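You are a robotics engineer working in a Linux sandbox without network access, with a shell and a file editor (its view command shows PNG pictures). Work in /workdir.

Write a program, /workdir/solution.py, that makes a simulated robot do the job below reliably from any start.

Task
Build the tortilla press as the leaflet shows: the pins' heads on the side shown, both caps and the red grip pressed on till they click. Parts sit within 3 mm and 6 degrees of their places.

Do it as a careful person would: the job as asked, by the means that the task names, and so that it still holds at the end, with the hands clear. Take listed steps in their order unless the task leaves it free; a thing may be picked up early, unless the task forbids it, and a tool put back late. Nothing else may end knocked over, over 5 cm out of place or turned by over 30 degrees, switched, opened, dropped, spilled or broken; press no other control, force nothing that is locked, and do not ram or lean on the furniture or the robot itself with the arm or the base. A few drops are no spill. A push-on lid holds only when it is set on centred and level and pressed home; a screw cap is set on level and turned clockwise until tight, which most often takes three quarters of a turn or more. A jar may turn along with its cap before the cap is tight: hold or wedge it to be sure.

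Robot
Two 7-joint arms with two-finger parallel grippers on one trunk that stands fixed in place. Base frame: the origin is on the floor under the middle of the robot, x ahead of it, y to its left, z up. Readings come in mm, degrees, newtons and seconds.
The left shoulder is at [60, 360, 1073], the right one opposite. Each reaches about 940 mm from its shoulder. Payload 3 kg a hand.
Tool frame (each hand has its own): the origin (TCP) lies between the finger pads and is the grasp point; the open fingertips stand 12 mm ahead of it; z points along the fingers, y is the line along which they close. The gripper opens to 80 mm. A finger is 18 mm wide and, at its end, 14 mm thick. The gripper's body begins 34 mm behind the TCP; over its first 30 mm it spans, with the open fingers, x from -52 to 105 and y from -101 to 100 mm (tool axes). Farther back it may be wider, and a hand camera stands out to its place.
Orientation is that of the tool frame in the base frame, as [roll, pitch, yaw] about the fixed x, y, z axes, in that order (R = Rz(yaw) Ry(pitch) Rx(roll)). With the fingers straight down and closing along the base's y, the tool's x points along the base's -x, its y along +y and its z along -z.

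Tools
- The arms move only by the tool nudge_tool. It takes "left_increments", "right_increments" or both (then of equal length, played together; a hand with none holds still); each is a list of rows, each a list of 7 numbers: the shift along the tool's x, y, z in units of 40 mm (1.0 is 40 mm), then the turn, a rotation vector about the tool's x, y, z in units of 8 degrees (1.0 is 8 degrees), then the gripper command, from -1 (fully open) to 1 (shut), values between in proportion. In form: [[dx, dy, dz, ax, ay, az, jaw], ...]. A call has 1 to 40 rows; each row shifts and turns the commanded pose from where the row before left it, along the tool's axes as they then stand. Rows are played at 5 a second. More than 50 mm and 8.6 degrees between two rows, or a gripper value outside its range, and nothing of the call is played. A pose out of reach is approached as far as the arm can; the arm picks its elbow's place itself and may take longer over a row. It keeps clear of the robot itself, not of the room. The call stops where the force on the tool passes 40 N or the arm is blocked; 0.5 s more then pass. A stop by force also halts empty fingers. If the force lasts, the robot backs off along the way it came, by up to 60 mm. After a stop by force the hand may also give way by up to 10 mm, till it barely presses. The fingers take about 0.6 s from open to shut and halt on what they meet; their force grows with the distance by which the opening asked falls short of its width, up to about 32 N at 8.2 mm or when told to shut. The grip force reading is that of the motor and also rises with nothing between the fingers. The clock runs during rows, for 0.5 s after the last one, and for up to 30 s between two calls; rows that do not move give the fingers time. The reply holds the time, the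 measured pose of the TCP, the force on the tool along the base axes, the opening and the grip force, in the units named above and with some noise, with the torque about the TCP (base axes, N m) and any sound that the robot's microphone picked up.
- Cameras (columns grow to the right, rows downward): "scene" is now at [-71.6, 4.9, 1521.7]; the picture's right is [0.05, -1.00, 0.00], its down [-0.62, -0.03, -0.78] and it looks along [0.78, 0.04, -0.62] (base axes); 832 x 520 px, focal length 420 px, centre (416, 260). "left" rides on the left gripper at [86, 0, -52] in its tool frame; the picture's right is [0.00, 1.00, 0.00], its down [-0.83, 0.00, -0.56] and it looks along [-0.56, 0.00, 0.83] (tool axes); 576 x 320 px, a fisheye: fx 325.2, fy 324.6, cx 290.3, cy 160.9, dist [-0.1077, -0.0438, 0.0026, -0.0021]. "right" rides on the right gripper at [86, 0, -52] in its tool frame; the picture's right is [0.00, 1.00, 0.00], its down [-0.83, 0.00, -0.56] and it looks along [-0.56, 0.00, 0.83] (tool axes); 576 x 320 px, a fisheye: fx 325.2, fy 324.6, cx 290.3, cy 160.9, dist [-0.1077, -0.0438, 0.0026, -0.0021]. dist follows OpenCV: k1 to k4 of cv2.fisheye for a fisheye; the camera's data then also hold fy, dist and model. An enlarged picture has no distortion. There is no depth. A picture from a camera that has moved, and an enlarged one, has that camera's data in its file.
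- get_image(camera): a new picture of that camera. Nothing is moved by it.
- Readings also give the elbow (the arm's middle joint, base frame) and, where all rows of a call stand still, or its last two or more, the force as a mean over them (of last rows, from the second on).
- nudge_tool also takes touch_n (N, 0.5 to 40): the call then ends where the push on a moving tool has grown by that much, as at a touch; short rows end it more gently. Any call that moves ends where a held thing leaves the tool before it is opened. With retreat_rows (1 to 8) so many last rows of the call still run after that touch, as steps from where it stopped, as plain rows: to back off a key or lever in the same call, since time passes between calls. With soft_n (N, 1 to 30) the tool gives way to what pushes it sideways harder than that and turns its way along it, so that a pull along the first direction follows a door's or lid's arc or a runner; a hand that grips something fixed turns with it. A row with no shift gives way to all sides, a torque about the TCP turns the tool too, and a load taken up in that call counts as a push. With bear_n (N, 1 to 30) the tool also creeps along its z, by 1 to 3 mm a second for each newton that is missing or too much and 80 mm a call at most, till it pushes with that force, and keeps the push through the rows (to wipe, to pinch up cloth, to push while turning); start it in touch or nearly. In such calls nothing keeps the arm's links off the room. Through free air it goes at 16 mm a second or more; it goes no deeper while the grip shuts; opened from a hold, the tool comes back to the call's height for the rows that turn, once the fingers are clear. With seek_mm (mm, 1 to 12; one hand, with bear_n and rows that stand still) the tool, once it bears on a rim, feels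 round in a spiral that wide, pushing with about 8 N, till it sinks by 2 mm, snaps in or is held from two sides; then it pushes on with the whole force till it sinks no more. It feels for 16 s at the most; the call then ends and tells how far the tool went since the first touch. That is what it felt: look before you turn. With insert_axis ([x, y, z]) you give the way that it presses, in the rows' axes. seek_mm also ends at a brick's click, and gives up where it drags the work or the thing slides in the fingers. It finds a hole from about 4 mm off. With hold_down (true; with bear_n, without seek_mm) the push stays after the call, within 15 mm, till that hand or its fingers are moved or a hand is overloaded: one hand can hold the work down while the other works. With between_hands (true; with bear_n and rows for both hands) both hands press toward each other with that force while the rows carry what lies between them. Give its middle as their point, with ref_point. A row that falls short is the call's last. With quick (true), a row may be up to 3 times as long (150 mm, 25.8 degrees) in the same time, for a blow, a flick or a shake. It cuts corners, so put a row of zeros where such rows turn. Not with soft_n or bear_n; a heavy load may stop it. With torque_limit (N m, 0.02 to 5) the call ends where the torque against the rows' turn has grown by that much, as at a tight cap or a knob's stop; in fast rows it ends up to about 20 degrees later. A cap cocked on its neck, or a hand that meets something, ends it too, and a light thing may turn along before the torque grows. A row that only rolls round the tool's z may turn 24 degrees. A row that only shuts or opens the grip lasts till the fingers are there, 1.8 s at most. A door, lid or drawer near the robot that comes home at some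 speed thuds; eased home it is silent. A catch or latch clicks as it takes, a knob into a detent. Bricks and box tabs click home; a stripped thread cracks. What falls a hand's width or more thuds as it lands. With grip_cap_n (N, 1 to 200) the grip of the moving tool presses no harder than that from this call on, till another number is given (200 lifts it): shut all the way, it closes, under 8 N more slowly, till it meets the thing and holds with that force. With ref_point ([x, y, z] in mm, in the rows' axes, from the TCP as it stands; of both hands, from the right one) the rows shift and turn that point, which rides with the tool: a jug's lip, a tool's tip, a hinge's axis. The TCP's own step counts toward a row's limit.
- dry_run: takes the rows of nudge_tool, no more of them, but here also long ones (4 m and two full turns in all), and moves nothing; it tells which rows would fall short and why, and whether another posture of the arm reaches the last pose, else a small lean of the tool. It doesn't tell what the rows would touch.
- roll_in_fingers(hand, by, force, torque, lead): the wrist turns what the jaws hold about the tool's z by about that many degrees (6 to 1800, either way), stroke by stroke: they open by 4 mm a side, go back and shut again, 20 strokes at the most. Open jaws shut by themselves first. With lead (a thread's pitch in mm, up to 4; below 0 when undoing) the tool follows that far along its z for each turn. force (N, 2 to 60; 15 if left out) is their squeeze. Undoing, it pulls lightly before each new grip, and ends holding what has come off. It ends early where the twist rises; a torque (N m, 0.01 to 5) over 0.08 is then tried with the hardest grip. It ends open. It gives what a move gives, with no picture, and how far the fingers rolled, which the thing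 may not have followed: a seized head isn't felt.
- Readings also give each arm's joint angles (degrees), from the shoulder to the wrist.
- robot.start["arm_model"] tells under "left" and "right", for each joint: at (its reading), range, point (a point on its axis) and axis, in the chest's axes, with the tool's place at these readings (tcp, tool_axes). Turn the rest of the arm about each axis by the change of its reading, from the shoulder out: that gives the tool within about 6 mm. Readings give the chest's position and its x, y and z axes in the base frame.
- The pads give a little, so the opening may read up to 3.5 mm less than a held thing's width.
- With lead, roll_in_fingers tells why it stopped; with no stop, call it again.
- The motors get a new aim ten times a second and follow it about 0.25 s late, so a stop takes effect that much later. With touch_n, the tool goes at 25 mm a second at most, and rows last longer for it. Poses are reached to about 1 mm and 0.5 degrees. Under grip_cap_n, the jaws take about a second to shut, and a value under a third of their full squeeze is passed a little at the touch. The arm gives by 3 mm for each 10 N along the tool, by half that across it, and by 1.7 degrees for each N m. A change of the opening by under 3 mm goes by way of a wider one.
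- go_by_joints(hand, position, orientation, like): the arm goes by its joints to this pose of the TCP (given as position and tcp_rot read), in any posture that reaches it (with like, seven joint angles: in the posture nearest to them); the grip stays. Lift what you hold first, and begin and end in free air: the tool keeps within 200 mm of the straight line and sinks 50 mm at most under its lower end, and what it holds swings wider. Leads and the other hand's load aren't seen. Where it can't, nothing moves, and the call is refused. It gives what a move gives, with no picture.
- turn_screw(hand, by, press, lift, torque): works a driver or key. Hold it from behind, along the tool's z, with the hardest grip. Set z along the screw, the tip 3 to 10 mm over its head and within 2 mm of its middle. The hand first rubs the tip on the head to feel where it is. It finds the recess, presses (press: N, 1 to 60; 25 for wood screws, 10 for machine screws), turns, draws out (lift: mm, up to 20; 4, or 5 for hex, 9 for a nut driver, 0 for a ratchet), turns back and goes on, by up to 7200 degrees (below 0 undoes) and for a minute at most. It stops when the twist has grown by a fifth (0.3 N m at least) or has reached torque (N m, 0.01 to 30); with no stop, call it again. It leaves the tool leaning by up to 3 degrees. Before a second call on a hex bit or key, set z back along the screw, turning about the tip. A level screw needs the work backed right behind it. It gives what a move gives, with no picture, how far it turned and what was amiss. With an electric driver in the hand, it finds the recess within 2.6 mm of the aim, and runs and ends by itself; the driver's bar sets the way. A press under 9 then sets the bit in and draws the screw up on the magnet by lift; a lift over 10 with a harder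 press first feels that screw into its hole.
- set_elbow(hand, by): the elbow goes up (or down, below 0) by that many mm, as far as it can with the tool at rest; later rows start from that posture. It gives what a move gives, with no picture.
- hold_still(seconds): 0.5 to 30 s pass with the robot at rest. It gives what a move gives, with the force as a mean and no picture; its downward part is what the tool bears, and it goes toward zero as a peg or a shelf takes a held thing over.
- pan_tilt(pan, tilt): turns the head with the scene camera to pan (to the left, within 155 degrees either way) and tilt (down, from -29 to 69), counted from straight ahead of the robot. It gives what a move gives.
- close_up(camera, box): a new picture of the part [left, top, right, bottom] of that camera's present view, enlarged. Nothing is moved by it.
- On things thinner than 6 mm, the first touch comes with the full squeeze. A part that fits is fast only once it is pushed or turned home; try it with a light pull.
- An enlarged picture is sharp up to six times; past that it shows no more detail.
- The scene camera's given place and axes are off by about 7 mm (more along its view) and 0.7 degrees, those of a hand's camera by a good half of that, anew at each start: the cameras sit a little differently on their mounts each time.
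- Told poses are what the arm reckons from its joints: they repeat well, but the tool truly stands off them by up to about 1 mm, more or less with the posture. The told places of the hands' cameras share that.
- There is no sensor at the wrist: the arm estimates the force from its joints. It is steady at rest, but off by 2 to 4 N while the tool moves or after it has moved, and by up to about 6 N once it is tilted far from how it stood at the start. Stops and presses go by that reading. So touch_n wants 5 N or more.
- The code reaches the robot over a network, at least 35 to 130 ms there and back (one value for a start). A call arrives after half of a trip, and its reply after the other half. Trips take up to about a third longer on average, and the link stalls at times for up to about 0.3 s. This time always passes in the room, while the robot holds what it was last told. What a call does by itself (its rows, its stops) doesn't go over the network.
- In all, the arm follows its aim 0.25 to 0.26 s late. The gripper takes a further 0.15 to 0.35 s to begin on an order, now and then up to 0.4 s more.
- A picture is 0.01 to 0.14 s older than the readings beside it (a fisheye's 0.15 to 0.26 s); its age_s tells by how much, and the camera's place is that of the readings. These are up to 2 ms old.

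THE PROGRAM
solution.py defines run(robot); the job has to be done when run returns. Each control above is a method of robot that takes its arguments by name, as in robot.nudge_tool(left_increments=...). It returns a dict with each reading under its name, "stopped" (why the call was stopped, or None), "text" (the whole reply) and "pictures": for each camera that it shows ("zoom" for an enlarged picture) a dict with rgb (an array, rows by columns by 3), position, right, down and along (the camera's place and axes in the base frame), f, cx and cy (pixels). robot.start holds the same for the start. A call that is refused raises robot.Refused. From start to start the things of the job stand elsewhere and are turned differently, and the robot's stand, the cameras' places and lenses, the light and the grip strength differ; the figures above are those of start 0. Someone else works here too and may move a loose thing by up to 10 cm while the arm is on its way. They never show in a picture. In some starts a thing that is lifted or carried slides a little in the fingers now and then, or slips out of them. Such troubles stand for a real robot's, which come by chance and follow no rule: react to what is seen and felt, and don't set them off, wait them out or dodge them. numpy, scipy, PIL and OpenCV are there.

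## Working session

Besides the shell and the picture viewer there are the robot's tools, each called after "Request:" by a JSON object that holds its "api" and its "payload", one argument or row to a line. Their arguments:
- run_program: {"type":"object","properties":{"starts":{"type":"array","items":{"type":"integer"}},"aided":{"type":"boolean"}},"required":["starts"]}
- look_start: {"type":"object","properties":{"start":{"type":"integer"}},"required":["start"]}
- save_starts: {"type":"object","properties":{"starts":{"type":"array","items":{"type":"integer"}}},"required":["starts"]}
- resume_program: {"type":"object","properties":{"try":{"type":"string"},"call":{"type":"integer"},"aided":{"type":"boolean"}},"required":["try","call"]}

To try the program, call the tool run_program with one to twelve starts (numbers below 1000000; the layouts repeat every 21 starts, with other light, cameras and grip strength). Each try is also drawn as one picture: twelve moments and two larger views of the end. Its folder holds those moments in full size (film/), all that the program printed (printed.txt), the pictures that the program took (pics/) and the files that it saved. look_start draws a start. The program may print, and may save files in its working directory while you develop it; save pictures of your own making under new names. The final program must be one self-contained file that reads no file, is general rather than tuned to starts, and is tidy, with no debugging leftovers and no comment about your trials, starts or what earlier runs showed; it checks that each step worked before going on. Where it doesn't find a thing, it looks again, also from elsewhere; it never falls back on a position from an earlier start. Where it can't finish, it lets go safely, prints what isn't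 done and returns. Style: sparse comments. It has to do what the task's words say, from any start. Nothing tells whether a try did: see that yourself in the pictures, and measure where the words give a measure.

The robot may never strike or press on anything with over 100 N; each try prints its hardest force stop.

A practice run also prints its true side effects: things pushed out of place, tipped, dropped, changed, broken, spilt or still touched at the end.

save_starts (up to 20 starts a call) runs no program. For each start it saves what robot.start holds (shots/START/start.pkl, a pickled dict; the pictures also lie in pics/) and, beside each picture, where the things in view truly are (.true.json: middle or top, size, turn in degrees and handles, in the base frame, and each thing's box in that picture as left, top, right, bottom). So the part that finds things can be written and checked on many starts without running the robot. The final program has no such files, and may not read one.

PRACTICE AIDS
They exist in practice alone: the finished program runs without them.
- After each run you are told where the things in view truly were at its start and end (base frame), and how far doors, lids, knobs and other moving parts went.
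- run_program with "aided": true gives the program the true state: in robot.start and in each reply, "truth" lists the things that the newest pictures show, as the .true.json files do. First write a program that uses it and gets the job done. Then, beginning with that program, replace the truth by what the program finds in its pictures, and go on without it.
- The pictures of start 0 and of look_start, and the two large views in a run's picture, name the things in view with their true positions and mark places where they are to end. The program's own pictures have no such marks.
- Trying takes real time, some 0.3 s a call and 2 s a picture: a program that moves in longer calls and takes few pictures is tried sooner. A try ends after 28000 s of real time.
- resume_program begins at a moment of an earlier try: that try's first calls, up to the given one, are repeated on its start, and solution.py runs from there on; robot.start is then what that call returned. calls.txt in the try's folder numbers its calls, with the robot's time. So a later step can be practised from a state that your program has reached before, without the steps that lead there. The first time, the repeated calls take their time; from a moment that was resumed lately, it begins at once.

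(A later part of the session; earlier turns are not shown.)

```bash
cd /workdir && sed -n 420,540p src/f_job.py; cat src/d_arm.py
```

```text
        """The base is to stand in reach of both hands, with room for one of them beside the lever."""
        room, (x, y), yaw = self.room, self.base.pose[:2, 3], yaw_of(self.base.pose)
        if first or abs(x - room.front - BERTH) > 30 or abs(wrap(yaw, 180)) > 12 or not -140 < y < 320:
            beside = [t.pose[1, 3] + 192 for t in room.known() if t.kind in ('lever', 'grip') and t.carrier is None]
            self.slide_base(min(max([0, *beside]), 175))

    def fit_plate(self):
        plate = self.room.plate
        if plate.local is not None and not self.plan.grasp(self.left, plate, self.plan.good_for(self.left, plate, 'plate')):
            self.slide_base(self.base.pose[1, 3])
        self.fit_loose([self.left, self.right], 'plate')

    def fit_loose(self, arms, seat):
        arm = self.fetch(arms, seat)
        self.slide_in(arm, seat, *((-2.5, -7) if arm.load.kind == 'pin' else (1.5, -2.5)))
        if seat in UNDER:
            self.straighten(arm, seat)
        if seat == 'lever':
            self.butt_lever(arm)
        self.leave(arm, seat)

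    def back_pin(self, arm, seat):
        """Pushes a pin home with the shut fingers of a hand and keeps them there."""
        body, pin = self.body, self.fitted[seat]
        out = Y * (12 + max(0, -self.error(pin, seat)[0][1]))
        head = apply(SEATS[seat][0], X * -48.5)
        holds = [frame(head - R @ (-8, 0, 11), R) for R in (pointing(-90, 30, -arm.sign * a) for a in (15, 25, 5, 35))]
        hold = next((h for h in holds if self.plan.fits(arm, self.base.pose @ shifted(h, -out), [0])), None)
        if hold is None:
            raise Setback('the head of the pin is out of reach')
        arm.asked = 80
        self.travel(arm, backed(self.base.pose @ shifted(hold, -out), 60))
        self.refit(body.shoot(arm, cube(apply(self.base.pose, head), 70)), self.base, (2, 2, 0.6, 0.1, 0.1, 0.5))
        body.set_jaws(arm, 0)
        before = self.base.pose @ shifted(hold, -out)
        body.trim(arm, backed(before, 25))
        if body.feel(arm, before, 8, 2):
            raise Setback('the fingers met something on their way to the pin')
        body.feel(arm, self.base.pose @ shifted(hold, Y), 6, 0.7)
        if (inv(self.base.pose) @ arm.pose - hold)[1, 3] < -7:
            raise Setback('the pin does not go home')
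        pin.local = shifted(pin.local, -Y * self.error(pin, seat)[0][1])

    def fit_cap(self, seat):
        across = self.base.pose[:3, 1]
        arm, helper = self.body.arms[::1 if across[1] > 0 else -1]
        self.fetch([arm], seat)
        self.travel(arm, shifted(self.aim(arm, seat), across * 50))
        self.back_pin(helper, seat.replace('cap', 'pin'))
        self.press(arm, seat, helper)
        self.body.go(helper, backed(shifted(helper.pose, -across * 8), 40), 6)
        self.park(helper)
        self.leave(arm, seat)

    def fit_grip(self):
        arm = self.fetch([self.right, self.left], 'grip')
        self.press(arm, 'grip')
        self.straighten(arm, 'grip')
        self.leave(arm, 'grip')

    def step(self, seat):
        if seat == 'plate':
            return self.fit_plate()
        self.bring_base_near(seat == 'low pin')
        if seat == 'grip':
            return self.fit_grip()
        if seat.endswith('cap'):
            return self.fit_cap(seat)
        self.fit_loose([self.left, self.right] if seat == 'block' else [self.right, self.left], seat)

    def review(self):
        """Looks over the press; a loose part that has left its seat counts as not fitted."""
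        shot, errors = self.locate_base(25), {}
        for seat, thing in list(self.fitted.items()):
            believed = thing.local
            if self.measure(shot, thing, seat):
                offset, angle = self.error(thing, seat)
                errors[seat] = norm(offset), angle
            if seat not in errors or thing.kind != 'pin':
                thing.local = believed
        last = next(reversed(self.fitted), 'grip')
        if last not in errors and not last.endswith(('cap', 'grip')):
            self.fitted.pop(last).attach(None)
        return errors

    def build(self):
        setbacks = in_a_row = 0
        while len(self.fitted) < len(SEATS) and setbacks < 16 and in_a_row < 6:
            try:
                if not self.ready:
                    self.first_look(setbacks)
                elif in_a_row:
                    self.free_hands()
                    self.overview()
                    self.review()
                self.step(next(seat for seat in SEATS if seat not in self.fitted))
                in_a_row = 0
            except Setback as setback:
                print(f'Setback: {setback}.')
                setbacks, in_a_row = setbacks + 1, in_a_row + 1
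            self.plan.bend = 50 - 7 * np.clip(in_a_row - 1, 0, 2)
        self.finish()

    def finish(self):
        missing = [seat for seat in SEATS if seat not in self.fitted]
        if not missing:
            with contextlib.suppress(Setback):
                for seat, (distance, angle) in self.review().items():
                    print(f'The {seat} is {distance:.1f} mm and {angle:.1f} degrees from its place.')
        if self.ready:
            with contextlib.suppress(Setback):
                self.free_hands()
        print(f'Not fitted: {", ".join(missing)}.' if missing else 'The press is built.')


def run(robot):
    Builder(robot).build()


# ---------------------------------------------------------------- the arms and cameras

MOUNT = frame((86.1, 0, -51.6), Rotation.from_matrix([[0, -0.827, -0.5622], [1, 0, 0], [0, -0.5622, 0.827]]).as_matrix())
DOWN = np.diag([1.0, -1, -1])


def hull_points(x0, x1, y0, y1, z0, z1, step, padding):
    points = grid(*[np.linspace(a, b, int(np.ceil((b - a) / step)) + 1) for a, b in ((x0, x1), (y0, y1), (z0, z1))])
    points = points[((points == points.min(0)) | (points == points.max(0))).any(1)]
    return np.c_[points, np.full(len(points), padding)]


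# Boxes round the hand in the tool frame, each with a spacing for points on it and the room that these are to keep.
HAND_BOXES = [(-22, 22, -101, 101, -60, -34, 9, 2), (-32, 32, -101, 101, -100, -60, 16, 4),
              (-52, -30, -17, 17, -90, -34, 9, 2), (74, 111, -14, 14, -85, -48, 9, 4),
              (32, 74, -9, 9, -110, -68, 12, 3), (-50, 50, -50, 50, -280, -100, 30, 8)]
FINGER_BOXES = [(-9, 9, 0, 14, -6, 9, 4, 0.7), (-6, 6, 0, 13, 11, 12, 4, 0.7),
                (-10, 10, 10, 21, -14, -13, 5, 1), (-10, 10, 13, 27, -33, -21, 6, 1)]
PALM, FINGER = (np.vstack([hull_points(*box) for box in boxes]) for boxes in (HAND_BOXES, FINGER_BOXES))
HAND, KNUCKLE = (Shape([Solid(rect(*box[:4]), 2, *box[4:6]) for box in HAND_BOXES[:n]], step=50) for n in (6, 1))


def hand_points(opening):
    finger = FINGER + [0, opening / 2, 0, 0]
    return np.vstack([PALM, finger, finger * [1, -1, 1, 1]])


def pointing(heading, tilt=0, lean=0):
    """Fingers down with the camera toward a heading; tilt lowers the camera, lean turns about the heading."""
    return rot(Z * heading) @ rot(X * lean) @ rot(Y * tilt) @ DOWN


HEAD_POSES = [(7, 36), (0, 40), (13, 33)]
PARKING = {1: frame((400, 480, 1270), pointing(180)), -1: frame((400, -275, 1270), pointing(180))}


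class Arm:
    """One arm: its readings, its kinematics and its camera."""

    def __init__(self, side, start):
        self.side, self.sign = side, 1 if side == 'left' else -1
        model, chest = start['arm_model'][side], frame(start['chest position'], np.array(start['chest axes']).T)
        self.zero, self.limits = np.array(model['at']), np.array(model['range'])
        self.hubs, self.axes = apply(chest, model['point']), unit(np.array(model['axis']) @ chest[:3, :3].T)
        self.tool = chest @ frame(model['tcp'], Rotation.from_matrix(np.array(model['tool_axes']).T).as_matrix())
        self.roll_sense = np.sign(self.axes[6] @ self.tool[:3, 2])
        self.lens = start['pictures'][side]
        self.mount, self.grey = MOUNT, grey_of(self.lens['rgb'])
        self.size = np.array(self.lens['rgb'].shape[1::-1])
        self.asked, self.load, self.width = 80, None, None
        self.read(start)

    def read(self, reply):
        def value(name):
            return np.array(reply[f'{self.side}_{name}'], float)
        self.pose = frame(value('position'), Rotation.from_euler('xyz', value('tcp_rot'), degrees=True).as_matrix())
        self.joints, self.force = value('joint angles'), value('contact_force')
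        self.opening = float(value('gripper_width'))

    def forward(self, joints):
        turns = rot(self.axes * (joints - self.zero)[:, None])
        R, p, axes, hubs = np.eye(3), np.zeros(3), np.zeros((7, 3)), np.zeros((7, 3))
        for i in range(7):
            axes[i], hubs[i] = R @ self.axes[i], R @ self.hubs[i] + p
            R = R @ turns[i]
            p = hubs[i] - R @ self.hubs[i]
        return frame(p, R) @ self.tool, axes, hubs

    def correction(self, joints, goal, swivel=None):
        """The least change of the joints toward a pose, and how far off it is; swivel is for the third joint."""
        T, axes, hubs = self.forward(joints)
        pull, twist = (0, 0) if swivel is None else (50, np.radians(swivel - joints[2]))
        error = np.r_[goal[:3, 3] - T[:3, 3], 200 * np.radians(turn_of(goal @ inv(T))), pull * twist]
        J = np.vstack([np.cross(axes, T[:3, 3] - hubs).T, 200 * axes.T, pull * np.eye(7)[2]])
        step = np.degrees(np.linalg.solve(J.T @ J + 20 * np.eye(7), J.T @ error))
        return step * min(1, 25 / (abs(step).max() + 1e-9)), norm(error)

    def spare(self, joints):
        return np.minimum(joints - self.limits[:, 0], self.limits[:, 1] - joints).min()

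    def posture(self, goal, inward=0):
        """Joint angles for a pose, with the elbow up or swung inward by some degrees; None if it is out of reach."""
        out = goal[:3, 3] - self.hubs[0]
        if norm(out) > 920:
            return None
        joints = np.array([-self.sign * np.degrees(np.arctan2(out[1], out[0])), 25, 0, 80, 0, 90, 0])
        joints[6] = self.roll_sense * turn_of(inv(self.forward(joints)[0]) @ goal)[2]
        for _ in range(16):
            step, error = self.correction(joints, goal, -inward)
            if error < 1:
                joints[6] = wrap(joints[6] - self.limits[6].mean()) + self.limits[6].mean()
                return joints if self.spare(joints) > 9 and joints[3] > 36 else None
            joints = joints + step
            joints[3] = max(joints[3], 30)
        return None

    def track(self, joints, path):
        """The postures that the arm takes along a path."""
        postures = []
        for T in path:
            for _ in range(3):
                joints = joints + self.correction(joints, T)[0]
            postures.append(joints)
        return postures

    def elbow(self, joints):
        return self.forward(joints)[2][3]

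    def links(self, joints):
        """Balls round the elbow and the forearm."""
        _, axes, hubs = self.forward(joints)
        along = hubs[4] + np.outer(np.linspace(0, 1, 6), axes[4] * (axes[4] @ (hubs[3] - hubs[4])))
        return np.c_[np.vstack([along, hubs[3] + 55 * axes[3], hubs[3] - 55 * axes[3]]), np.full(8, 60)]

    def leg(self, start, end, stride, pitch=7.0):
        """Poses along a straight line; a long roll goes the way round that the wrist allows."""
        tip = swing(start[:3, 2], end[:3, 2])
        roll = turn_of(start[:3, :3].T @ rot(-tip) @ end[:3, :3])[2]
        if abs(roll) > 20 and (b := self.posture(end)) is not None:
            a = self.posture(start) if apart(start, self.pose)[1] > 5 else None
            wanted = self.roll_sense * (b - (self.joints if a is None else a))[6]
            roll = wanted + wrap(roll - wanted)
        shift = end[:3, 3] - start[:3, 3]
        n = int(max(1, np.ceil(max(norm(shift) / stride, np.hypot(norm(tip), roll) / pitch))))
        shares = np.cumsum([0.4] + [1] * n + [0.4]) / (n + 0.8) if n > 2 else np.arange(1, n + 1) / n
        return [frame(start[:3, 3] + s * shift, rot(s * tip) @ start[:3, :3] @ rot(Z * s * roll)) for s in shares]

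    def rows(self, poses):
        steps = [inv(a) @ b for a, b in zip([self.pose] + poses, poses)]
        return [[*map(float, s[:3, 3] / 40), *map(float, turn_of(s) / 8), 1 - self.asked / 40] for s in steps]

    def pixels(self, points):
        """Where points lie in the fisheye picture."""
        lens, q = self.lens, apply(inv(self.pose @ self.mount), points)
        angle = np.minimum(np.arctan2(norm(q[:, :2], axis=1), q[:, 2]), 1.1)
        radius = angle * (1 + sum(k * angle ** (2 * i + 2) for i, k in enumerate(lens['dist'])))
        return unit(q[:, :2]) * radius[:, None] * [lens['f'], lens['fy']] + [lens['cx'], lens['cy']]

    def sees(self, point):
        return np.all(abs(self.pixels([point]) - self.size / 2) < self.size / 2)

    def box(self, points, widest):
        """The part of the picture that holds these points."""
        pixels = self.pixels(points)
        lo, hi = np.clip(pixels.min(0) - 6, 0, self.size), np.clip(pixels.max(0) + 6, 0, self.size)
        half = np.minimum(np.clip((hi - lo).max(), 90, widest), self.size) / 2
        middle = np.clip((lo + hi) / 2, half, self.size - half)
        return [int(v) for v in np.r_[middle - half, middle + half]]


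class Body:
    """The calls to the robot."""

    def __init__(self, robot):
        self.robot = robot
        self.left, self.right = self.arms = [Arm(side, robot.start) for side in ('left', 'right')]
        self.scene, self.scene_error, self.clicks = robot.start['pictures']['scene'], np.eye(4), 0

    def other(self, arm):
        return self.left if arm is self.right else self.right

    def call(self, name, **arguments):
        try:
            reply = getattr(self.robot, name)(**arguments)
        except self.robot.Refused as refusal:
            raise Setback(f'{name} was refused: {refusal}') from None
        if 'left_position' in reply:
            for arm in self.arms:
                arm.read(reply)
        heard = reply['text'].partition('heard:')[2].partition('\n')[0]
        self.clicks += ('snap' in heard or 'click' in heard) - ('pop' in heard)
        return reply

    def play(self, paths, pause=0, **options):
        """Plays a path for each arm given; tells why it was stopped, if it was."""
        length = max(map(len, paths.values())) + pause
        rows = {arm: arm.rows(path + (path[-1:] or [arm.pose]) * (length - len(path))) for arm, path in paths.items()}
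        for first in range(0, length, 40):
            chunk = {f'{arm.side}_increments': rows[arm][first:first + 40] for arm in rows}
            if stopped := self.call('nudge_tool', **chunk, **options)['stopped']:
                return stopped
        return None

    def follow(self, arm, path):
        stopped = self.play({arm: path}, 1)
        distance, angle = apart(arm.pose, path[-1])
        if stopped or distance > 12 or angle > 4:
            raise Setback(f'the {arm.side} hand did not get to its place ({stopped})')

    def go(self, arm, goal, stride=25):
        self.follow(arm, arm.leg(arm.pose, goal, stride))

    def trim(self, arm, goal, within=0.6):
        for _ in range(3):
            if np.all(np.array(apart(arm.pose, goal)) < (within, 0.7 * within)):
                break
            self.go(arm, goal, 10)

    def feel(self, arm, goal, force=8, stride=5):
        """Goes straight toward a pose and stops at a touch; tells whether it touched."""
        return bool(self.play({arm: arm.leg(arm.pose, goal, stride)}, touch_n=force))

    def swing_elbow(self, arm, joints):
        """Takes another posture with the hand in the same pose."""
        turn = Rotation.from_matrix(arm.pose[:3, :3]).as_euler('xyz', degrees=True)
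        self.call('go_by_joints', hand=arm.side, position=arm.pose[:3, 3].tolist(), orientation=turn.tolist(),
                  like=joints.tolist())

    def set_jaws(self, arm, opening):
        arm.asked = float(opening)
        self.play({arm: []}, 3)

    def shut(self, arm):
        """Closes the fingers gently, then squeezes."""
        arm.asked = 0.0
        self.play({arm: []}, 1, grip_cap_n=12)
        self.play({arm: []}, 3, grip_cap_n=200)

    def zoom(self, camera, box):
        return self.call('close_up', camera=camera, box=box)['pictures']['zoom']

    def shoot(self, arm, points, widest=np.inf):
        picture = self.zoom(arm.side, arm.box(points, widest))
        return Shot(picture['rgb'], picture['f'], (picture['cx'] - 0.5, picture['cy'] - 0.5), arm.pose @ arm.mount,
                    arm.grey, [(finger_shape(arm.opening), arm.pose), (KNUCKLE, arm.pose)])

    def shoot_scene(self, points):
        whole, size = self.scene, np.array(self.scene['rgb'].shape[1::-1])
        q = apply(inv(camera_pose(whole) @ self.scene_error), points)
        pixels = whole['f'] * q[:, :2] / q[:, 2:] + [whole['cx'], whole['cy']]
        half = size * np.clip(((np.ptp(pixels, axis=0) + 8) / size).max(), 1 / 6, 1) / 2
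        middle = np.clip((pixels.min(0) + pixels.max(0)) / 2, half, size - half)
        picture = self.zoom('scene', [int(v) for v in np.r_[middle - half, middle + half]])
        hands = [(shape, arm.pose) for arm in self.arms for shape in (HAND, finger_shape(arm.opening))]
        return Shot(picture['rgb'], picture['f'], (picture['cx'] - 0.5, picture['cy'] - 0.5),
                    camera_pose(picture) @ self.scene_error, grey_of(whole['rgb']), hands)

    def calibrate(self, arm):
        """Finds how the camera sits on the hand from where it sees the finger pads."""
        best = 0
        for opening in (80, 68, 56):
            if opening != arm.asked:
                self.set_jaws(arm, opening)
            fingers = finger_shape(arm.opening)
            shot = self.shoot(arm, apply(arm.pose, grid([-14, 14], [-1, 1], [-6, 12]) * [1, arm.opening / 2 + 22, 1]))
            shot.pose, shot.screen = MOUNT, []
            (_, T), = search(shot, fingers, [np.eye(4)], grid(*[spread(11, 1)] * 3), 1)
            T, support = fit([shot], fingers, T, (4, 4, 4, 0.4, 0.3, 0.4), 1, prior=np.eye(4))
            if support > best:
                best, arm.mount = support, inv(T) @ MOUNT
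            if best > 0.75:
                break

    def panorama(self, ahead):
        """The scene picture with enlarged tiles set in along the counter."""
        self.scene = whole = self.call('get_image', camera='scene')['pictures']['scene']
        height, width = whole['rgb'].shape[:2]
        rgb = cv2.resize(whole['rgb'], None, fx=3, fy=3, interpolation=cv2.INTER_CUBIC).astype(np.float32)
        f, centre, pose = 3 * whole['f'], 3 * np.array([whole['cx'], whole['cy']]) - 0.5, camera_pose(whole)
        for left, y in ((24, 650), (264, 100), (504, -400)):
            q = apply(inv(pose), [ahead, y, COUNTER_HEIGHT + 20])
            top = int(np.clip(whole['cy'] + whole['f'] * q[1] / q[2] - 85, 0, height - 170))
            tile = self.zoom('scene', [left, top, left + 272, top + 170])
            scale = f / tile['f']
            warp = np.c_[scale * np.eye(2), centre - scale * (np.array([tile['cx'], tile['cy']]) - 0.5)]
            fade = np.pad(np.ones(np.array(tile['rgb'].shape[:2]) - 40, np.float32), 20, 'linear_ramp')
            fade, tile = (cv2.warpAffine(image, warp, (3 * width, 3 * height)) for image in (fade, tile['rgb']))
            gain = np.median((rgb[fade > 0.99][::9] + 1) / (tile[fade > 0.99][::9] + 1.0), 0)
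            rgb += fade[..., None] * (tile * gain.astype(np.float32) - rgb)
        return Shot(np.clip(rgb, 0, 255).astype(np.uint8), f, centre, pose @ self.scene_error, grey_of(whole['rgb']))
```

```bash
cd /workdir && cat src/a_shapes.py
```

```text
"""Builds the tortilla press. Lengths are in mm, angles in degrees, poses are 4 x 4 matrices."""
import contextlib
import itertools

import cv2
import numpy as np
from numpy.linalg import inv, norm
from scipy.spatial.transform import Rotation

X, Y, Z = np.eye(3)


class Setback(Exception):
    """A step did not work out; it may be tried again."""


# ---------------------------------------------------------------- geometry

def rot(vector):
    return Rotation.from_rotvec(np.array(vector, float), degrees=True).as_matrix()


def turn_of(R):
    return Rotation.from_matrix(R[:3, :3]).as_rotvec(degrees=True)


def frame(p=(0, 0, 0), R=np.eye(3)):
    T = np.eye(4)
    T[:3, :3], T[:3, 3] = R, p
    return T


def level(x, y, z, yaw=0):
    return frame((x, y, z), rot(Z * yaw))


def shifted(T, by):
    return frame(T[:3, 3] + by, T[:3, :3])


def turned(T, vector, pivot=None):
    pivot = T[:3, 3] if pivot is None else pivot
    R = rot(vector)
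    return frame(pivot + R @ (T[:3, 3] - pivot), R @ T[:3, :3])


def apply(T, points):
    return np.asarray(points) @ T[:3, :3].T + T[:3, 3]


def unit(v):
    return v / np.maximum(norm(v, axis=-1, keepdims=True), 1e-9)


def yaw_of(T):
    return np.degrees(np.arctan2(T[1, 0], T[0, 0]))


def wrap(angle, period=360):
    return (angle + period / 2) % period - period / 2


def swing(a, b):
    """The shortest turn that takes direction a to direction b."""
    axis = np.cross(a, b)
    return unit(axis) * np.degrees(np.arctan2(norm(axis), a @ b))


def apart(A, B):
    return norm(A[:3, 3] - B[:3, 3]), norm(turn_of(inv(A) @ B))


def grid(*axes):
    return np.stack(np.meshgrid(*axes, indexing='ij'), -1).reshape(-1, len(axes))


def spread(reach, step):
    n = int(np.ceil(reach / step))
    return np.arange(-n, n + 1) * step


def cube(middle, half):
    return middle + grid(*[[-half, half]] * 3)


def thinned(array, most):
    return array[np.linspace(0, len(array) - 1, min(most, len(array))).astype(int)]


# ---------------------------------------------------------------- shapes of the parts

def arc(u, v, radius, start, end, n):
    a = np.radians(np.linspace(start, end, n))
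    return np.c_[u + radius * np.cos(a), v + radius * np.sin(a)]


def polygon(n, flats, phase):
    return arc(0, 0, flats / 2 / np.cos(np.pi / n), phase, phase + 360, n + 1)[:-1]


def disc(diameter, u=0, v=0):
    return arc(u, v, diameter / 2, 0, 360, 25)[:-1]


def rect(u0, u1, v0, v1):
    return np.array([[u0, v0], [u1, v0], [u1, v1], [u0, v1]], float)


def rounded(u0, u1, v0, v1, r):
    corners = rect(u0 + r, u1 - r, v0 + r, v1 - r)
    return np.vstack([arc(u, v, r, 180 + 90 * i, 270 + 90 * i, 4) for i, (u, v) in enumerate(corners)])


def lift(profile, axis, w):
    return np.insert(profile, axis, w, axis=1)


class Solid:
    """A convex profile drawn out along an axis, with bevelled ends."""

    def __init__(self, profile, axis, lo, hi, colour=None, bevels=(0, 0)):
        mid, half = (profile.max(0) + profile.min(0)) / 2, np.ptp(profile, axis=0) / 2
        layers = [(lo, bevels[0]), (lo + bevels[0], 0), (hi - bevels[1], 0), (hi, bevels[1])]
        rings = np.array([lift(mid + (profile - mid) * (1 - b / half), axis, w) for w, b in dict.fromkeys(layers)])
        ahead = np.roll(rings, -1, 1)
        sides = unit(np.cross(ahead[:-1] - rings[:-1], rings[1:] - rings[:-1]))
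        sides *= np.sign(((rings[:-1] - rings.mean((0, 1))) * sides).sum(-1))[..., None]
        end = lift(0 * profile, axis, 1)[None]
        faces = np.concatenate([-end, sides, end])
        around = np.stack([rings, ahead, faces[:-1], faces[1:]], 2)
        along = np.stack([rings[:-1], rings[1:], sides, np.roll(sides, 1, 1)], 2)
        self.edges = np.concatenate([around, along]).reshape(-1, 4, 3)
        self.normals = np.vstack([sides.reshape(-1, 3), -end[0, 0], end[0, 0]])
        self.offsets = np.r_[(sides * rings[:-1]).sum(-1).ravel(), -lo, hi]
        self.lo, self.hi = rings.min((0, 1)), rings.max((0, 1))
        self.colour = colour

    def distance(self, points):
        outside = norm(np.maximum(np.maximum(self.lo - points, points - self.hi), 0), axis=1)
        near = outside < 25
        outside[near] = np.maximum(np.where(outside[near] > 0, outside[near], -np.inf),
                                   (points[near] @ self.normals.T - self.offsets).max(1))
        return outside

    def blocks(self, points, rays):
        hit = norm(np.cross((self.lo + self.hi) / 2 - points, rays), axis=1) < norm(self.hi - self.lo) / 2
        rate = rays[hit] @ self.normals.T
        t = (self.offsets - 0.15 - points[hit] @ self.normals.T) / np.where(abs(rate) < 1e-9, 1e-9, rate)
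        hit[hit] = np.maximum(np.where(rate < 0, t, 0).max(1), 0) < np.where(rate >= 0, t, 1e9).min(1)
        return hit


def mark(a, b, normal):
    """Lines drawn on a face."""
    a, b, normal = np.broadcast_arrays(np.atleast_2d(a), b, normal)
    return np.stack([a, b, normal, normal], 1).astype(float)


def hole(diameter, u, v, axis, w, side):
    ring = lift(disc(diameter, u, v), axis, w)
    return mark(ring, np.roll(ring, -1, 0), np.eye(3)[axis] * side)


def groove(profile, x):
    ring = lift(profile, 0, x)
    ahead = np.roll(ring, -1, 0)
    return mark(ring, ahead, unit((ring + ahead) * [0, 1, 1]))


class Shape:
    """Solids and marks, with points on their edges and inside them for matching pictures."""

    def __init__(self, solids, marks=(), step=2.0, height=0.0, period=None, outline=True):
        self.solids, self.height, self.period = solids, height, period
        features = [s.edges for s in solids if outline] + list(marks)
        edges = np.concatenate(features)
        counts = np.maximum(1, np.round(norm(edges[:, 1] - edges[:, 0], axis=1) / step)).astype(int)
        a, b, self.face1, self.face2 = np.repeat(edges, counts, 0).transpose(1, 0, 2)
        self.points = a + (b - a) * np.concatenate([(np.arange(n) + 0.5) / n for n in counts])[:, None]
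        self.tangents = unit(b - a)
        self.feature = np.repeat(np.repeat(np.arange(len(features)), list(map(len, features))), counts)
        self.drawn = self.feature >= len(features) - len(marks)
        self.sharp = (self.face1 * self.face2).sum(1) < 0.87
        self.lo, self.hi = np.min([s.lo for s in solids], 0), np.max([s.hi for s in solids], 0)
        self.centre, self.radius = (self.lo + self.hi) / 2, norm(self.hi - self.lo) / 2
        self.corners = grid(*zip(self.lo, self.hi))
        self.skin = thinned(self.points[~self.drawn], 400)
        self.inner = {}
        for colour in sorted({s.colour for s in solids} - {None}):
            own = [s for s in solids if s.colour == colour]
            cloud = np.vstack([s.lo + (s.hi - s.lo) * grid(*[np.linspace(0.1, 0.9, 5)] * 3) for s in own])
            self.inner[colour] = thinned(cloud[np.min([s.distance(cloud) for s in own], 0) < -0.5], 97)

    def distance(self, points):
        return np.min([s.distance(points) for s in self.solids], 0)


def base_shape():
    solids = [Solid(rounded(-126, 126, -85, 85, 2.3), 2, 2.4, 32.5, 'brown', (1.8, 1.8)),
              Solid(rect(118, 122, 30, 93.9), 1, -17, 17, 'brown')]
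    marks = []
    for (x, top, z), y in itertools.product([(-109.2, 78.7, 62.6), (105.2, 110, 94)], (-25.05, 25.05)):
        profile = np.vstack([[[x - 17, 30], [x + 17, 30]], arc(x + 7, top - 10, 10, 0, 90, 7),
                             arc(x - 7, top - 10, 10, 90, 180, 7)])
        solids.append(Solid(profile, 1, y - 8.05, y + 8.05, 'brown', (1, 1)))
        for side in (-1, 1):
            marks.append(hole(11.2, x, z, 1, y + 8.05 * side, side))
    return Shape(solids, marks)


def plate_shape():
    arm = np.vstack([[[35.2, 20], [35.2, 41.9]], arc(-92.65, 30.95, 10.95, 90, 270, 13)])
    return Shape([Solid(rounded(-72.8, 103.6, -85, 85, 6), 2, 0, 20, 'brown', (1.4, 1.4)),
                  Solid(arm, 1, -16, 16, 'beech', (0.5, 0.5)),
                  Solid(disc(16, -53.3), 2, 40, 50, None, (0, 0.5))]
                 + [Solid(disc(8, 71.7, y), 2, 19, 32.1, 'beech', (0, 0.5)) for y in (-15, 15)],
                 [hole(11.1, -91.3, 30.3, 1, 16 * side, side) for side in (-1, 1)])


def block_shape():
    return Shape([Solid(rect(-20, 20, -28, 28), 2, -15, 15, 'teal', (1, 1))],
                 [hole(10.9, 0, y, 2, 15 * side, side) for y in (-15, 15) for side in (-1, 1)], 1.2, 15)


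def lever_shape():
    bar = np.vstack([[[-99, 11], [-99, -11]], arc(116, 0, 11, -90, 90, 13)])
    return Shape([Solid(bar, 1, -16, 16, 'beech', (0.95, 0.95)), Solid(disc(9.8), 0, -127, -98, None, (0.9, 0))],
                 [hole(11.1, 116, 0, 1, 16 * side, side) for side in (-1, 1)], 2, 11)


def socket_shape(profile, length, colour, bore, band):
    return Shape([Solid(profile, 0, -length / 2, length / 2, colour, (0.8, 0.8))],
                 [hole(bore + 1.6, 0, 0, 0, length / 2, 1), groove(profile, band)],
                 1, profile[:, 1].max(), 360 / len(profile))


def pin_solids(y=0, z=0):
    return [Solid(polygon(6, 19, 0) + [y, z], 0, -48.5, -30.4, 'steel', (1, 1)),
            Solid(disc(8, y, z), 0, -31.5, 47.8, 'steel', (0, 1.1))]


def rest_solids():
    return [Solid(rect(x0, x1, -60, 60), 2, z0, z1, 'beech')
            for x0, x1, z0, z1 in [(-49.5, 24, 0, 4.5), (-15.8, -7.8, 4, 16.7), (16.2, 24, 4, 16.7)]]


def leaflet_shape():
    def on_face(y, z):
        return [z * 148 / 265 - 0.1, y, z]
    face = unit(np.array([-265, 0, 148.0]))
    lines = [mark(on_face(-201, z), on_face(202, z), face) for z in (8, 85, 162, 238)]
    lines += [mark(on_face(y, 85), on_face(y, 238), face) for y in (-201, -100, 0.5, 101, 202)]
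    return Shape([Solid(np.array([[0, 0], [193, 0], [148, 265.0]]), 1, -210, 210)], lines, 5)


def finger_shape(width):
    """Both fingers in the tool frame; the marks are the sharp edges of their pads."""
    solids, marks = [], []
    for side in (-1, 1):
        def at(x, y, z):
            return [x, side * (width / 2 + y), z]
        tip, shank = rect(0, 14.6, -6.3, 10.5), np.array([[8.3, -6.3], [16, -6.3], [27, -21], [27, -34], [14, -34]])
        solids += [Solid((p + [width / 2, 0]) * [side, 1], 0, -x, x) for p, x in ((tip, 9), (shank, 10))]
        marks += [mark(a, b, X) for a, b in [
            (at(8.8, 9.3, -5.3), at(8.8, 9.3, 6)), (at(8.8, 2, 8.9), at(8.8, 12, 8.9)),
            (at(8.8, 2, -6.3), at(8.8, 8, -6.3)), (at(-8.7, 1, -6.3), at(-8.7, 7.3, -6.3)),
            (at(7.8, 8.3, -6.3), at(-7.7, 8.3, -6.3))]]
    return Shape(solids, marks, 0.5, outline=False)


SHAPES = {
    'base': base_shape(), 'plate': plate_shape(), 'block': block_shape(), 'lever': lever_shape(),
    'grip': socket_shape(polygon(8, 28, 22.5), 85, 'red', 10.9, 12.5),
    'cap': socket_shape(polygon(6, 19, 0), 20, 'brass', 8.8, -4),
    'pin': Shape(pin_solids(), (), 1, 9.5, 60), 'leaflet': leaflet_shape(), 'rest': Shape(rest_solids()),
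    'full rest': Shape(rest_solids() + pin_solids(-28, 14.7) + pin_solids(28, 14.7)),
}


class Thing:
    """A part or a piece of the room. It lies loose, or goes along with its carrier: a hand or the base."""

    def __init__(self, kind):
        self.kind, self.shape = kind, SHAPES[kind]
        self.carrier = self.local = None

    @property
    def pose(self):
        return self.local if self.carrier is None else self.carrier.pose @ self.local

    @pose.setter
    def pose(self, T):
        self.local = T if self.carrier is None else inv(self.carrier.pose) @ T

    def attach(self, carrier):
        T = self.pose
        self.carrier = carrier
        self.pose = T
```

```bash
cd /workdir && cat src/b_vision.py src/c_room.py
```

```text
# ---------------------------------------------------------------- pictures

# Mean and spread of log(red / green) and log(green / blue), against the grey of the room.
COLOURS = {'brown': (0.37, 0.25, 0.10, 0.13), 'beech': (0.19, 0.32, 0.08, 0.11), 'teal': (-0.60, -0.02, 0.25, 0.12),
           'red': (0.88, 0.12, 0.25, 0.15), 'brass': (0.20, 0.80, 0.12, 0.28), 'steel': (0.01, 0.0, 0.08, 0.10)}


def logs(rgb):
    return np.log(rgb.astype(np.float32) + 8)


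def chroma(rgb):
    return -np.diff(logs(rgb), axis=-1)


def grey_of(rgb):
    tones = chroma(rgb[::3, ::3])[(rgb[::3, ::3].min(-1) > 50) & (rgb[::3, ::3].max(-1) < 245)]
    grey = np.median(tones, 0)
    for reach in (0.2, 0.1, 0.06):
        grey = np.median(tones[norm(tones - grey, axis=1) < reach], 0)
    return grey


def likeness(tones, colour):
    model = np.array(COLOURS[colour], np.float32)
    return np.exp(-0.5 * (((tones - model[:2]) / model[2:]) ** 2).sum(-1))


def edge_maps(rgb):
    """Edge strength from 0 to 1 for each of eight directions of the normal."""
    image = cv2.GaussianBlur(np.log(rgb.astype(np.float32) + 25), (0, 0), 0.7)
    gx, gy = (cv2.Sobel(image, cv2.CV_32F, *d, scale=1 / 8) for d in ((1, 0), (0, 1)))
    xx, xy, yy = (gx * gx).sum(-1), (gx * gy).sum(-1), (gy * gy).sum(-1)
    maps = []
    for a in np.arange(8) * np.pi / 8:
        across = np.cos(a) ** 2 * xx + np.sin(2 * a) * xy + np.sin(a) ** 2 * yy
        strength = np.maximum(across - 4 * (xx + yy - across), 0)
        maps.append((strength / (strength + 0.045 ** 2)).astype(np.float32))
    return maps


class Shot:
    """A picture without distortion, and the pose of its camera."""

    def __init__(self, rgb, f, centre, pose, grey, screen=()):
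        self.rgb, self.f, self.centre, self.pose, self.grey = rgb, f, np.array(centre), pose, grey
        self.screen = list(screen)
        self.size = np.array(rgb.shape[1::-1])
        self.smooth = cv2.GaussianBlur(rgb.astype(np.float32) / 100, (0, 0), 0.9)

    def project(self, points):
        q = (points - self.pose[:3, 3]) @ self.pose[:3, :3]
        return self.centre + self.f * q[..., :2] / np.maximum(q[..., 2:], 5)

    def inside(self, pixels, border=4):
        return ((pixels > border) & (pixels < self.size - 1 - border)).all(-1)

    def scale(self, points):
        return self.f / max(np.median((points - self.pose[:3, 3]) @ self.pose[:3, 2]), 20)

    def sample(self, image, pixels):
        return cv2.remap(image, pixels.astype(np.float32), None, cv2.INTER_LINEAR, borderMode=cv2.BORDER_REPLICATE)

    def from_above(self, image, xs, ys, z):
        return self.sample(image, self.project(grid(xs, ys, [z])).reshape(len(xs), len(ys), 2))

    def hidden(self, points, cover):
        rays, hit = unit(self.pose[:3, 3] - points), np.zeros(len(points), bool)
        for shape, T in cover:
            near = ~hit & (norm(np.cross(apply(T, shape.centre) - points, rays), axis=1) < shape.radius)
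            if near.any():
                p, r = apply(inv(T), points[near]), rays[near] @ T[:3, :3]
                hit[near] = np.any([s.blocks(p, r) for s in shape.solids], 0)
        return hit

    def edges(self, shape, T, cover=(), most=900):
        """The edge points of a shape that this picture should show, their normals in it, and their weights."""
        rays = unit(apply(inv(T), self.pose[:3, 3]) - shape.points)
        a, b = (shape.face1 * rays).sum(1), (shape.face2 * rays).sum(1)
        outline = (a > 0) != (b > 0)
        shown = outline | ((shape.sharp | shape.drawn) & (np.minimum(a, b) > 0.12))
        index = np.flatnonzero(shown & self.inside(self.project(apply(T, shape.points))))
        sizes = np.bincount(shape.feature[index])
        # Small features get more than their share of the points: they tell one end from the other.
        share = 1.3 * most / np.sqrt(sizes[shape.feature[index]]) / max(np.sqrt(sizes).sum(), 1)
        index = index[np.diff(np.cumsum(np.minimum(share, 1)).astype(int), prepend=0) > 0]
        if len(shape.skin):
            index = index[~self.hidden(apply(T, shape.points[index]), [(shape, T), *self.screen, *cover])]
        points = apply(T, shape.points[index])
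        along = unit(self.project(points + 0.01 * shape.tangents[index] @ T[:3, :3].T) - self.project(points))
        return shape.points[index], along[:, ::-1] * [1, -1], np.where(outline | shape.drawn, 1, 0.4)[index]

    def steps(self, pixels, normals, reach):
        """Offsets and heights of the five strongest changes along each normal."""
        k = np.arange(-reach - 2, reach + 3)
        line = pixels[:, None] + k[:, None] * normals[:, None]
        sideways = (normals[:, ::-1] * [1, -1])[:, None]
        profile = np.mean([self.sample(self.smooth, line + o * sideways) for o in (-2, -1, 0, 1, 2)], 0)
        change = norm(profile[:, 2:] - profile[:, :-2], axis=-1)
        a, b, c = change[:, :-2], change[:, 1:-1], change[:, 2:]
        heights = np.where((b > a) & (b >= c), b, 0)
        offsets = k[2:-2] + 0.5 * (a - c) / np.minimum(a - 2 * b + c, -1e-6)
        best = np.argsort(-heights, 1)[:, :5]
        return np.take_along_axis(offsets, best, 1), np.take_along_axis(heights, best, 1)


class Matcher:
    """Scores many poses of a shape against the edges and colours in a part of a picture."""

    def __init__(self, shot, shape, around, reach, step):
        self.shot, self.shape = shot, shape
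        pixels = shot.project(cube(around, reach + shape.radius))
        self.origin = np.clip(pixels.min(0), 0, shot.size - 16).astype(int)
        end = np.clip(pixels.max(0), self.origin + 16, shot.size).astype(int)
        crop = shot.rgb[self.origin[1]:end[1], self.origin[0]:end[0]]
        zoom = min(1, 2.2 / (step * shot.scale(around[None])))
        self.size = np.maximum(np.round((end - self.origin) * zoom), 8).astype(int)
        self.zoom = self.size / (end - self.origin)
        small = cv2.resize(crop, tuple(map(int, self.size)), interpolation=cv2.INTER_AREA)
        maps = [(m + cv2.dilate(m, np.ones((3, 3)))) / 2 for m in edge_maps(small)]
        maps += [likeness(chroma(small) - shot.grey, colour) for colour in shape.inner]
        self.maps = np.pad(maps, ((0, 0), (1, 1), (1, 1)), constant_values=0.25)

    def lookup(self, layers, points, shifts):
        R, shot = self.shot.pose[:3, :3], self.shot
        q = ((points - shot.pose[:3, 3]) @ R).astype(np.float32) + (shifts @ R).astype(np.float32)[:, None]
        scale = shot.f / np.maximum(q[..., 2], 5)
        u, v = (np.clip((q[..., i] * scale + shot.centre[i] - self.origin[i] + 0.5) * self.zoom[i] + 1,
                        0, self.size[i] + 1).astype(int) for i in (0, 1))
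        return self.maps[layers, v, u]

    def scores(self, T, shifts, cover=()):
        shot, shape = self.shot, self.shape
        points, normals, weights = shot.edges(shape, T, cover, 160)
        if len(points) < 12:
            return np.zeros(len(shifts))
        layers = np.round(np.arctan2(normals[:, 1], normals[:, 0]) * 8 / np.pi).astype(int) % 8
        score = self.lookup(layers, apply(T, points), shifts) @ weights / weights.sum()
        tints = []
        for layer, (colour, cloud) in enumerate(shape.inner.items(), 8):
            rays = unit(apply(inv(T), shot.pose[:3, 3]) - cloud)
            covered = np.any([s.blocks(cloud, rays) & (s.colour != colour) for s in shape.solids], 0)
            cloud = apply(T, cloud[~covered])
            cloud = cloud[~shot.hidden(cloud, shot.screen + list(cover)) & shot.inside(shot.project(cloud))]
            if len(cloud) > 5:
                tints.append(self.lookup(layer, thinned(cloud, 30), shifts).mean(1))
        return score * (0.4 + 0.6 * np.minimum(np.mean(tints, 0) / 0.6, 1)) if tints else score


def search(shot, shape, guesses, shifts, step, cover=lambda T: (), keep=3):
    """The best few distinct poses among the guesses, each tried at all shifts."""
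    matcher = Matcher(shot, shape, apply(guesses[0], shape.centre), abs(shifts).max(), step)
    found = []
    for T in guesses:
        scores = matcher.scores(T, shifts, cover(T))
        found.append((scores.max(), shifted(T, shifts[scores.argmax()])))
    best = []
    for score, T in sorted(found, key=lambda f: -f[0]):
        if len(best) < keep and all(np.max(np.divide(apart(T, B), (4 * step, 20))) > 1 for _, B in best):
            best.append((score, T))
    return best


def fit(shots, shape, T, sigmas, reach, axes=np.eye(3), prior=None, pivot=None, cover=lambda T: ()):
    """Pulls a pose onto the edges in the pictures; gives it with the share of its edges that are found.

    sigmas tell how far it may shift along and turn about the axes from the prior pose.
    """
    prior = T if prior is None else prior
    pivot = prior[:3, 3] if pivot is None else pivot
    both = np.kron(np.eye(2), axes)
    stiffness = both @ np.diag(np.array(sigmas, float) ** -2) @ both.T
    scales = [shot.scale(apply(T, shape.corners)) for shot in shots]
    support = 0
    for width in np.geomspace(max(reach, 0.8 / max(scales)), 0.8 / max(scales), 6):
        seen = []
        for shot, scale in zip(shots, scales):
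            points, normals, weights = shot.edges(shape, T, cover(T))
            if len(points) >= 12:
                pixels, blur = shot.project(apply(T, points)), max(0.8, width * scale)
                steps = shot.steps(pixels, normals, int(np.clip(2.5 * blur, 3, 60)))
                seen.append((shot, points, normals, weights, pixels, blur, max(1.3, 0.3 * scale), *steps))
        if not seen:
            return T, 0
        for _ in range(3):
            carried = T @ inv(prior)
            hub = apply(carried, pivot)
            H, g, hits, total = stiffness.copy(), -stiffness @ np.r_[hub - pivot, turn_of(carried)], 0, 0
            for shot, points, normals, weights, pixels, blur, tolerance, offsets, heights in seen:
                world, R = apply(T, points), shot.pose[:3, :3]
                now = shot.project(world)
                errors = offsets - ((now - pixels) * normals).sum(1)[:, None]
                merits = np.clip(heights / 0.2, 0, 1) * (heights > 0.03) * np.exp(-0.5 * (errors / blur) ** 2)
                error, merit = errors[np.arange(len(now)), merits.argmax(1)], merits.max(1)
                slope = np.c_[normals * shot.f, -((now - shot.centre) * normals).sum(1)] @ R.T
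                slope /= ((world - shot.pose[:3, 3]) @ R[:, 2])[:, None]
                J = np.c_[slope, np.radians(np.cross(world - hub, slope))]
                w = 0.3 * merit * weights / blur ** 2
                H, g = H + J.T @ (J * w[:, None]), g + J.T @ (w * error)
                hits += weights @ (np.clip(heights / 0.1, 0, 1) * (heights > 0.03) * (abs(errors) < tolerance)).max(1)
                total += weights.sum()
            move = np.linalg.solve(H, g)
            T, support = shifted(turned(T, move[3:], hub), move[:3]), hits / total
    return T, support


# ---------------------------------------------------------------- the counter and what lies on it

COUNTER_HEIGHT, COUNTER_DEPTH = 915, 480
TINTS = {'base': 'brown', 'plate': 'brown', 'block': 'teal', 'lever': 'beech', 'grip': 'red', 'rest': 'beech',
         'cap': 'brass', 'pin': 'steel'}
PIN_SLOTS = [frame((0, y, 14.7)) for y in (-28, 28)]


def stances(kind):
    """The ways in which a part can lie on a level face; the usual one comes first."""
    usual = frame((0, 0, SHAPES[kind].height))
    return {'pin': [frame((0, 0, 7.4), rot(Y * 4))],
            'cap': [usual, frame((0, 0, 10), rot(Y * 90)), frame((0, 0, 10), rot(Y * -90))],
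            'block': [usual, frame((0, 0, 20), rot(Y * 90)), frame((0, 0, 28), rot(X * 90))],
            'lever': [usual, frame((0, 0, 16), rot(X * 90))]}.get(kind, [usual])


def camera_pose(picture):
    axes = Rotation.from_matrix(np.c_[picture['right'], picture['down'], picture['along']]).as_matrix()
    return frame(picture['position'], axes)


class Room:
    """What is known of the counter and the things on it."""

    def __init__(self):
        kinds = ['leaflet', 'base', 'plate', 'block', 'lever', 'grip', 'rest', 'cap', 'cap', 'pin', 'pin']
        self.things = [Thing(kind) for kind in kinds]
        self.leaflet, self.base, self.plate, self.block, self.lever, self.grip, self.rest = self.things[:7]
        self.top, self.front, self.right = COUNTER_HEIGHT, None, None
        self.misses = []

    def known(self, *but):
        return [t for t in self.things if t.local is not None and t not in but]

    def others(self, thing):
        return [t for t in self.known(thing) if t.carrier is not thing]

    def floor_at(self, x, y):
        """The height of what lies under a point: the counter, the base or the plate on it."""
        slabs = [t for t in (self.base, self.plate) if t.local is not None
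                 and t.shape.solids[0].distance(apply(inv(t.pose), [[x, y, t.pose[2, 3] + 10]]))[0] < 0]
        return max([self.top] + [t.pose[2, 3] + t.shape.solids[0].hi[2] for t in slabs])

    def cover(self, thing, riders_only=False):
        """What may hide a thing, for any pose that it is tried in."""
        def shapes(T):
            return [(t.shape, T @ t.local if t.carrier is thing else t.pose) for t in self.known(thing)
                    if t.carrier is thing or not riders_only]
        return shapes

    def find_counter(self, shot):
        """The front edge is the long line that has the widest blank stretch behind it; it ends at the right corner."""
        xs, ys = np.arange(330, 1000, 2.0), np.arange(550, -800, -2.0)
        strength = cv2.dilate(edge_maps(shot.from_above(shot.rgb, xs, ys, self.top))[4], np.ones((3, 1)))
        rows, columns = np.indices(strength.shape, np.float32)
        sheared = np.array([shot.sample(strength, np.dstack([columns, rows + slope * ys / 2]))
                            for slope in np.linspace(-0.06, 0.06, 31)])
        lines = np.percentile(sheared[..., ys > -300], 25, axis=2)
        marked = np.r_[np.flatnonzero(lines.max(0) > 0.25), len(xs)]
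        if len(marked) < 2 or np.diff(marked).max() < 100:
            raise Setback('the edge of the counter is not in view')
        last = marked[np.diff(marked).argmax()]
        near = slice(max(last - 5, 0), last + 1)
        slope, row = np.unravel_index(sheared[:, near][..., ys > -300].mean(2).argmax(), lines[:, near].shape)
        line = sheared[slope, near][row]
        self.front, self.right = xs[near][row], ys[np.where(ys > -200, 0, line - 0.2).cumsum().argmax()]

    def settle(self, shots, thing, T, reach, slack=1.0):
        """Fits the pose of a thing that lies on something; slack is how well its height is known."""
        tilt = 2.5 if thing.kind == 'pin' else 0.3
        return fit(shots, thing.shape, T, (10, 10, slack, tilt, tilt, 5), reach, cover=self.cover(thing))

    def match(self, shot, thing, guess, reach, turn, slack=1.0):
        """The best pose near a guess, and a merit from 0 to 1."""
        shape = thing.shape
        step = max(min(shape.radius / 9, 4.5) * (1 if reach > 12 else 0.6), 1.5 / shot.scale(guess[None, :3, 3]))
        yaws = spread(turn, min(np.degrees(1.3 * step / shape.radius), 8))
        shifts = grid(spread(reach, step), spread(reach, step), [0])
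        found = search(shot, shape, [turned(guess, Z * a) for a in yaws], shifts, step,
                       self.cover(thing, turn > 20))
        best = guess, 0
        for score, T in found:
            if score > 0.8 * found[0][0]:
                T, support = self.settle([shot], thing, T, step, slack)
                best = max(best, (T, np.sqrt(score * support)), key=lambda b: b[1])
        return best

    def spots(self, shot, thing, z, count=4):
        """Where the picture has the colour of a thing, apart from the things that are accounted for."""
        free = np.ones(shot.rgb.shape[:2], np.float32)
        for other in self.others(thing):
            for solid in other.shape.solids:
                outline = cv2.convexHull(shot.project(apply(other.pose, solid.edges[:, 0])).astype(np.int32))
                if solid.colour in (None, TINTS[thing.kind]) or thing.kind == 'pin':
                    cv2.fillConvexPoly(free, outline, 0)
        xs, ys = self.front + np.arange(0, COUNTER_DEPTH, 2.0), self.right + np.arange(0, 1300, 2.0)
        view = shot.from_above(shot.rgb, xs, ys, z)
        heat = likeness(chroma(view) - shot.grey, TINTS[thing.kind])
        heat *= shot.from_above(cv2.erode(free, np.ones((7, 7)), borderValue=0), xs, ys, z)
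        edgy = np.max(edge_maps(view), 0)
        heat *= edgy if thing.kind == 'pin' else np.minimum(cv2.GaussianBlur(edgy, (0, 0), 12) * 25, 1)
        heat = cv2.GaussianBlur(heat, (0, 0), thing.shape.radius / 5, borderType=cv2.BORDER_CONSTANT)
        for _ in range(count):
            i, j = np.unravel_index(heat.argmax(), heat.shape)
            yield xs[i], ys[j]
            cv2.circle(heat, (int(j), int(i)), int(thing.shape.radius / 2.5 + 4), 0, -1)

    def is_free(self, thing, T):
        if apply(T, thing.shape.centre)[0] > self.front + COUNTER_DEPTH:
            return False
        return all(t.shape.distance(apply(inv(t.pose) @ T, thing.shape.skin)).min() > -7
                   and norm(t.pose[:3, 3] - T[:3, 3]) > 8 for t in self.others(thing))

    def guesses(self, shot, thing):
        """Poses to start from when a thing could be anywhere, each with how far to shift and turn it."""
        if thing.kind == 'leaflet':
            for y in range(0, 800, 160):
                yield level(self.front + 285, y, self.top), 90, 4
            return
        if thing.kind == 'pin' and self.rest.local is not None:
            for slot in PIN_SLOTS:
                yield self.rest.pose @ slot, 6, 4
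        for stance in stances(thing.kind):
            height = apply(stance, thing.shape.centre)[2] if thing.shape.radius < 100 else 25
            for x, y in self.spots(shot, thing, self.top + height):
                yield level(x, y, self.top) @ stance, 0.35 * thing.shape.radius + 9, 180
        if thing.kind in ('cap', 'pin', 'block', 'grip'):
            for slab, stance in itertools.product((self.plate, self.base), stances(thing.kind)):
                if slab.local is not None:
                    z = slab.pose[2, 3] + slab.shape.solids[0].hi[2]
                    for x, y in self.spots(shot, thing, z + stance[2, 3]):
                        if abs(self.floor_at(x, y) - z) < 1:
                            yield level(x, y, z) @ stance, 0.35 * thing.shape.radius + 9, 180

    def find(self, shot, thing, slack, close=False):
        """Looks for a thing all over a picture; from afar, not where a closer look has missed it twice."""
        best, before = (None, 0.45), thing.local
        misses = np.reshape([p for kind, p in self.misses if kind == thing.kind and not close], (-1, 3))
        thing.local = None
        if thing is self.rest and not any(t.kind == 'pin' for t in self.known()):
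            thing.shape = SHAPES['full rest']
        for guess, reach, turn in self.guesses(shot, thing):
            T, merit = self.match(shot, thing, guess, reach, turn, slack)
            if merit > best[1] and self.is_free(thing, T) and (norm(misses - T[:3, 3], axis=1) < 10).sum() < 2:
                best = T, merit
            if best[1] > (0.55 if thing.kind == 'pin' else 0.68):
                break
        thing.shape = SHAPES[thing.kind]
        thing.local = before if best[0] is None and thing in (self.base, self.leaflet) else best[0]
        return best[0] is not None

    def survey(self, shot, slack=2.0):
        """Confirms where the loose things were, and looks all over the counter for those that are not there."""
        loose = [t for t in self.things if t.carrier is None]
        lost = [t for t in loose if t.local is None]
        for thing in [t for t in loose if t not in lost]:
            T, merit = self.match(shot, thing, thing.pose, 8, 3, slack)
            if merit < 0.52 or sum(k == thing.kind and norm(p - T[:3, 3]) < 10 for k, p in self.misses) > 1:
                lost.append(thing)
            elif apart(T, thing.pose)[0] > 4:
                thing.pose = T
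        for thing in lost:
            if thing not in (self.base, self.leaflet):
                thing.local = None
        for thing in sorted(lost, key=self.things.index):
            self.find(shot, thing, slack)

    def register(self, shot, seen):
        """The error in the pose of the scene camera, from where its picture puts the base and where that truly is."""
        T, support = fit([shot], self.base.shape, seen, (6, 6, 9, 0.6, 0.6, 0.6), 2, shot.pose[:3, :3],
                         self.base.pose, shot.pose[:3, 3], self.cover(self.base))
        return inv(shot.pose) @ self.base.pose @ inv(T) @ shot.pose
```

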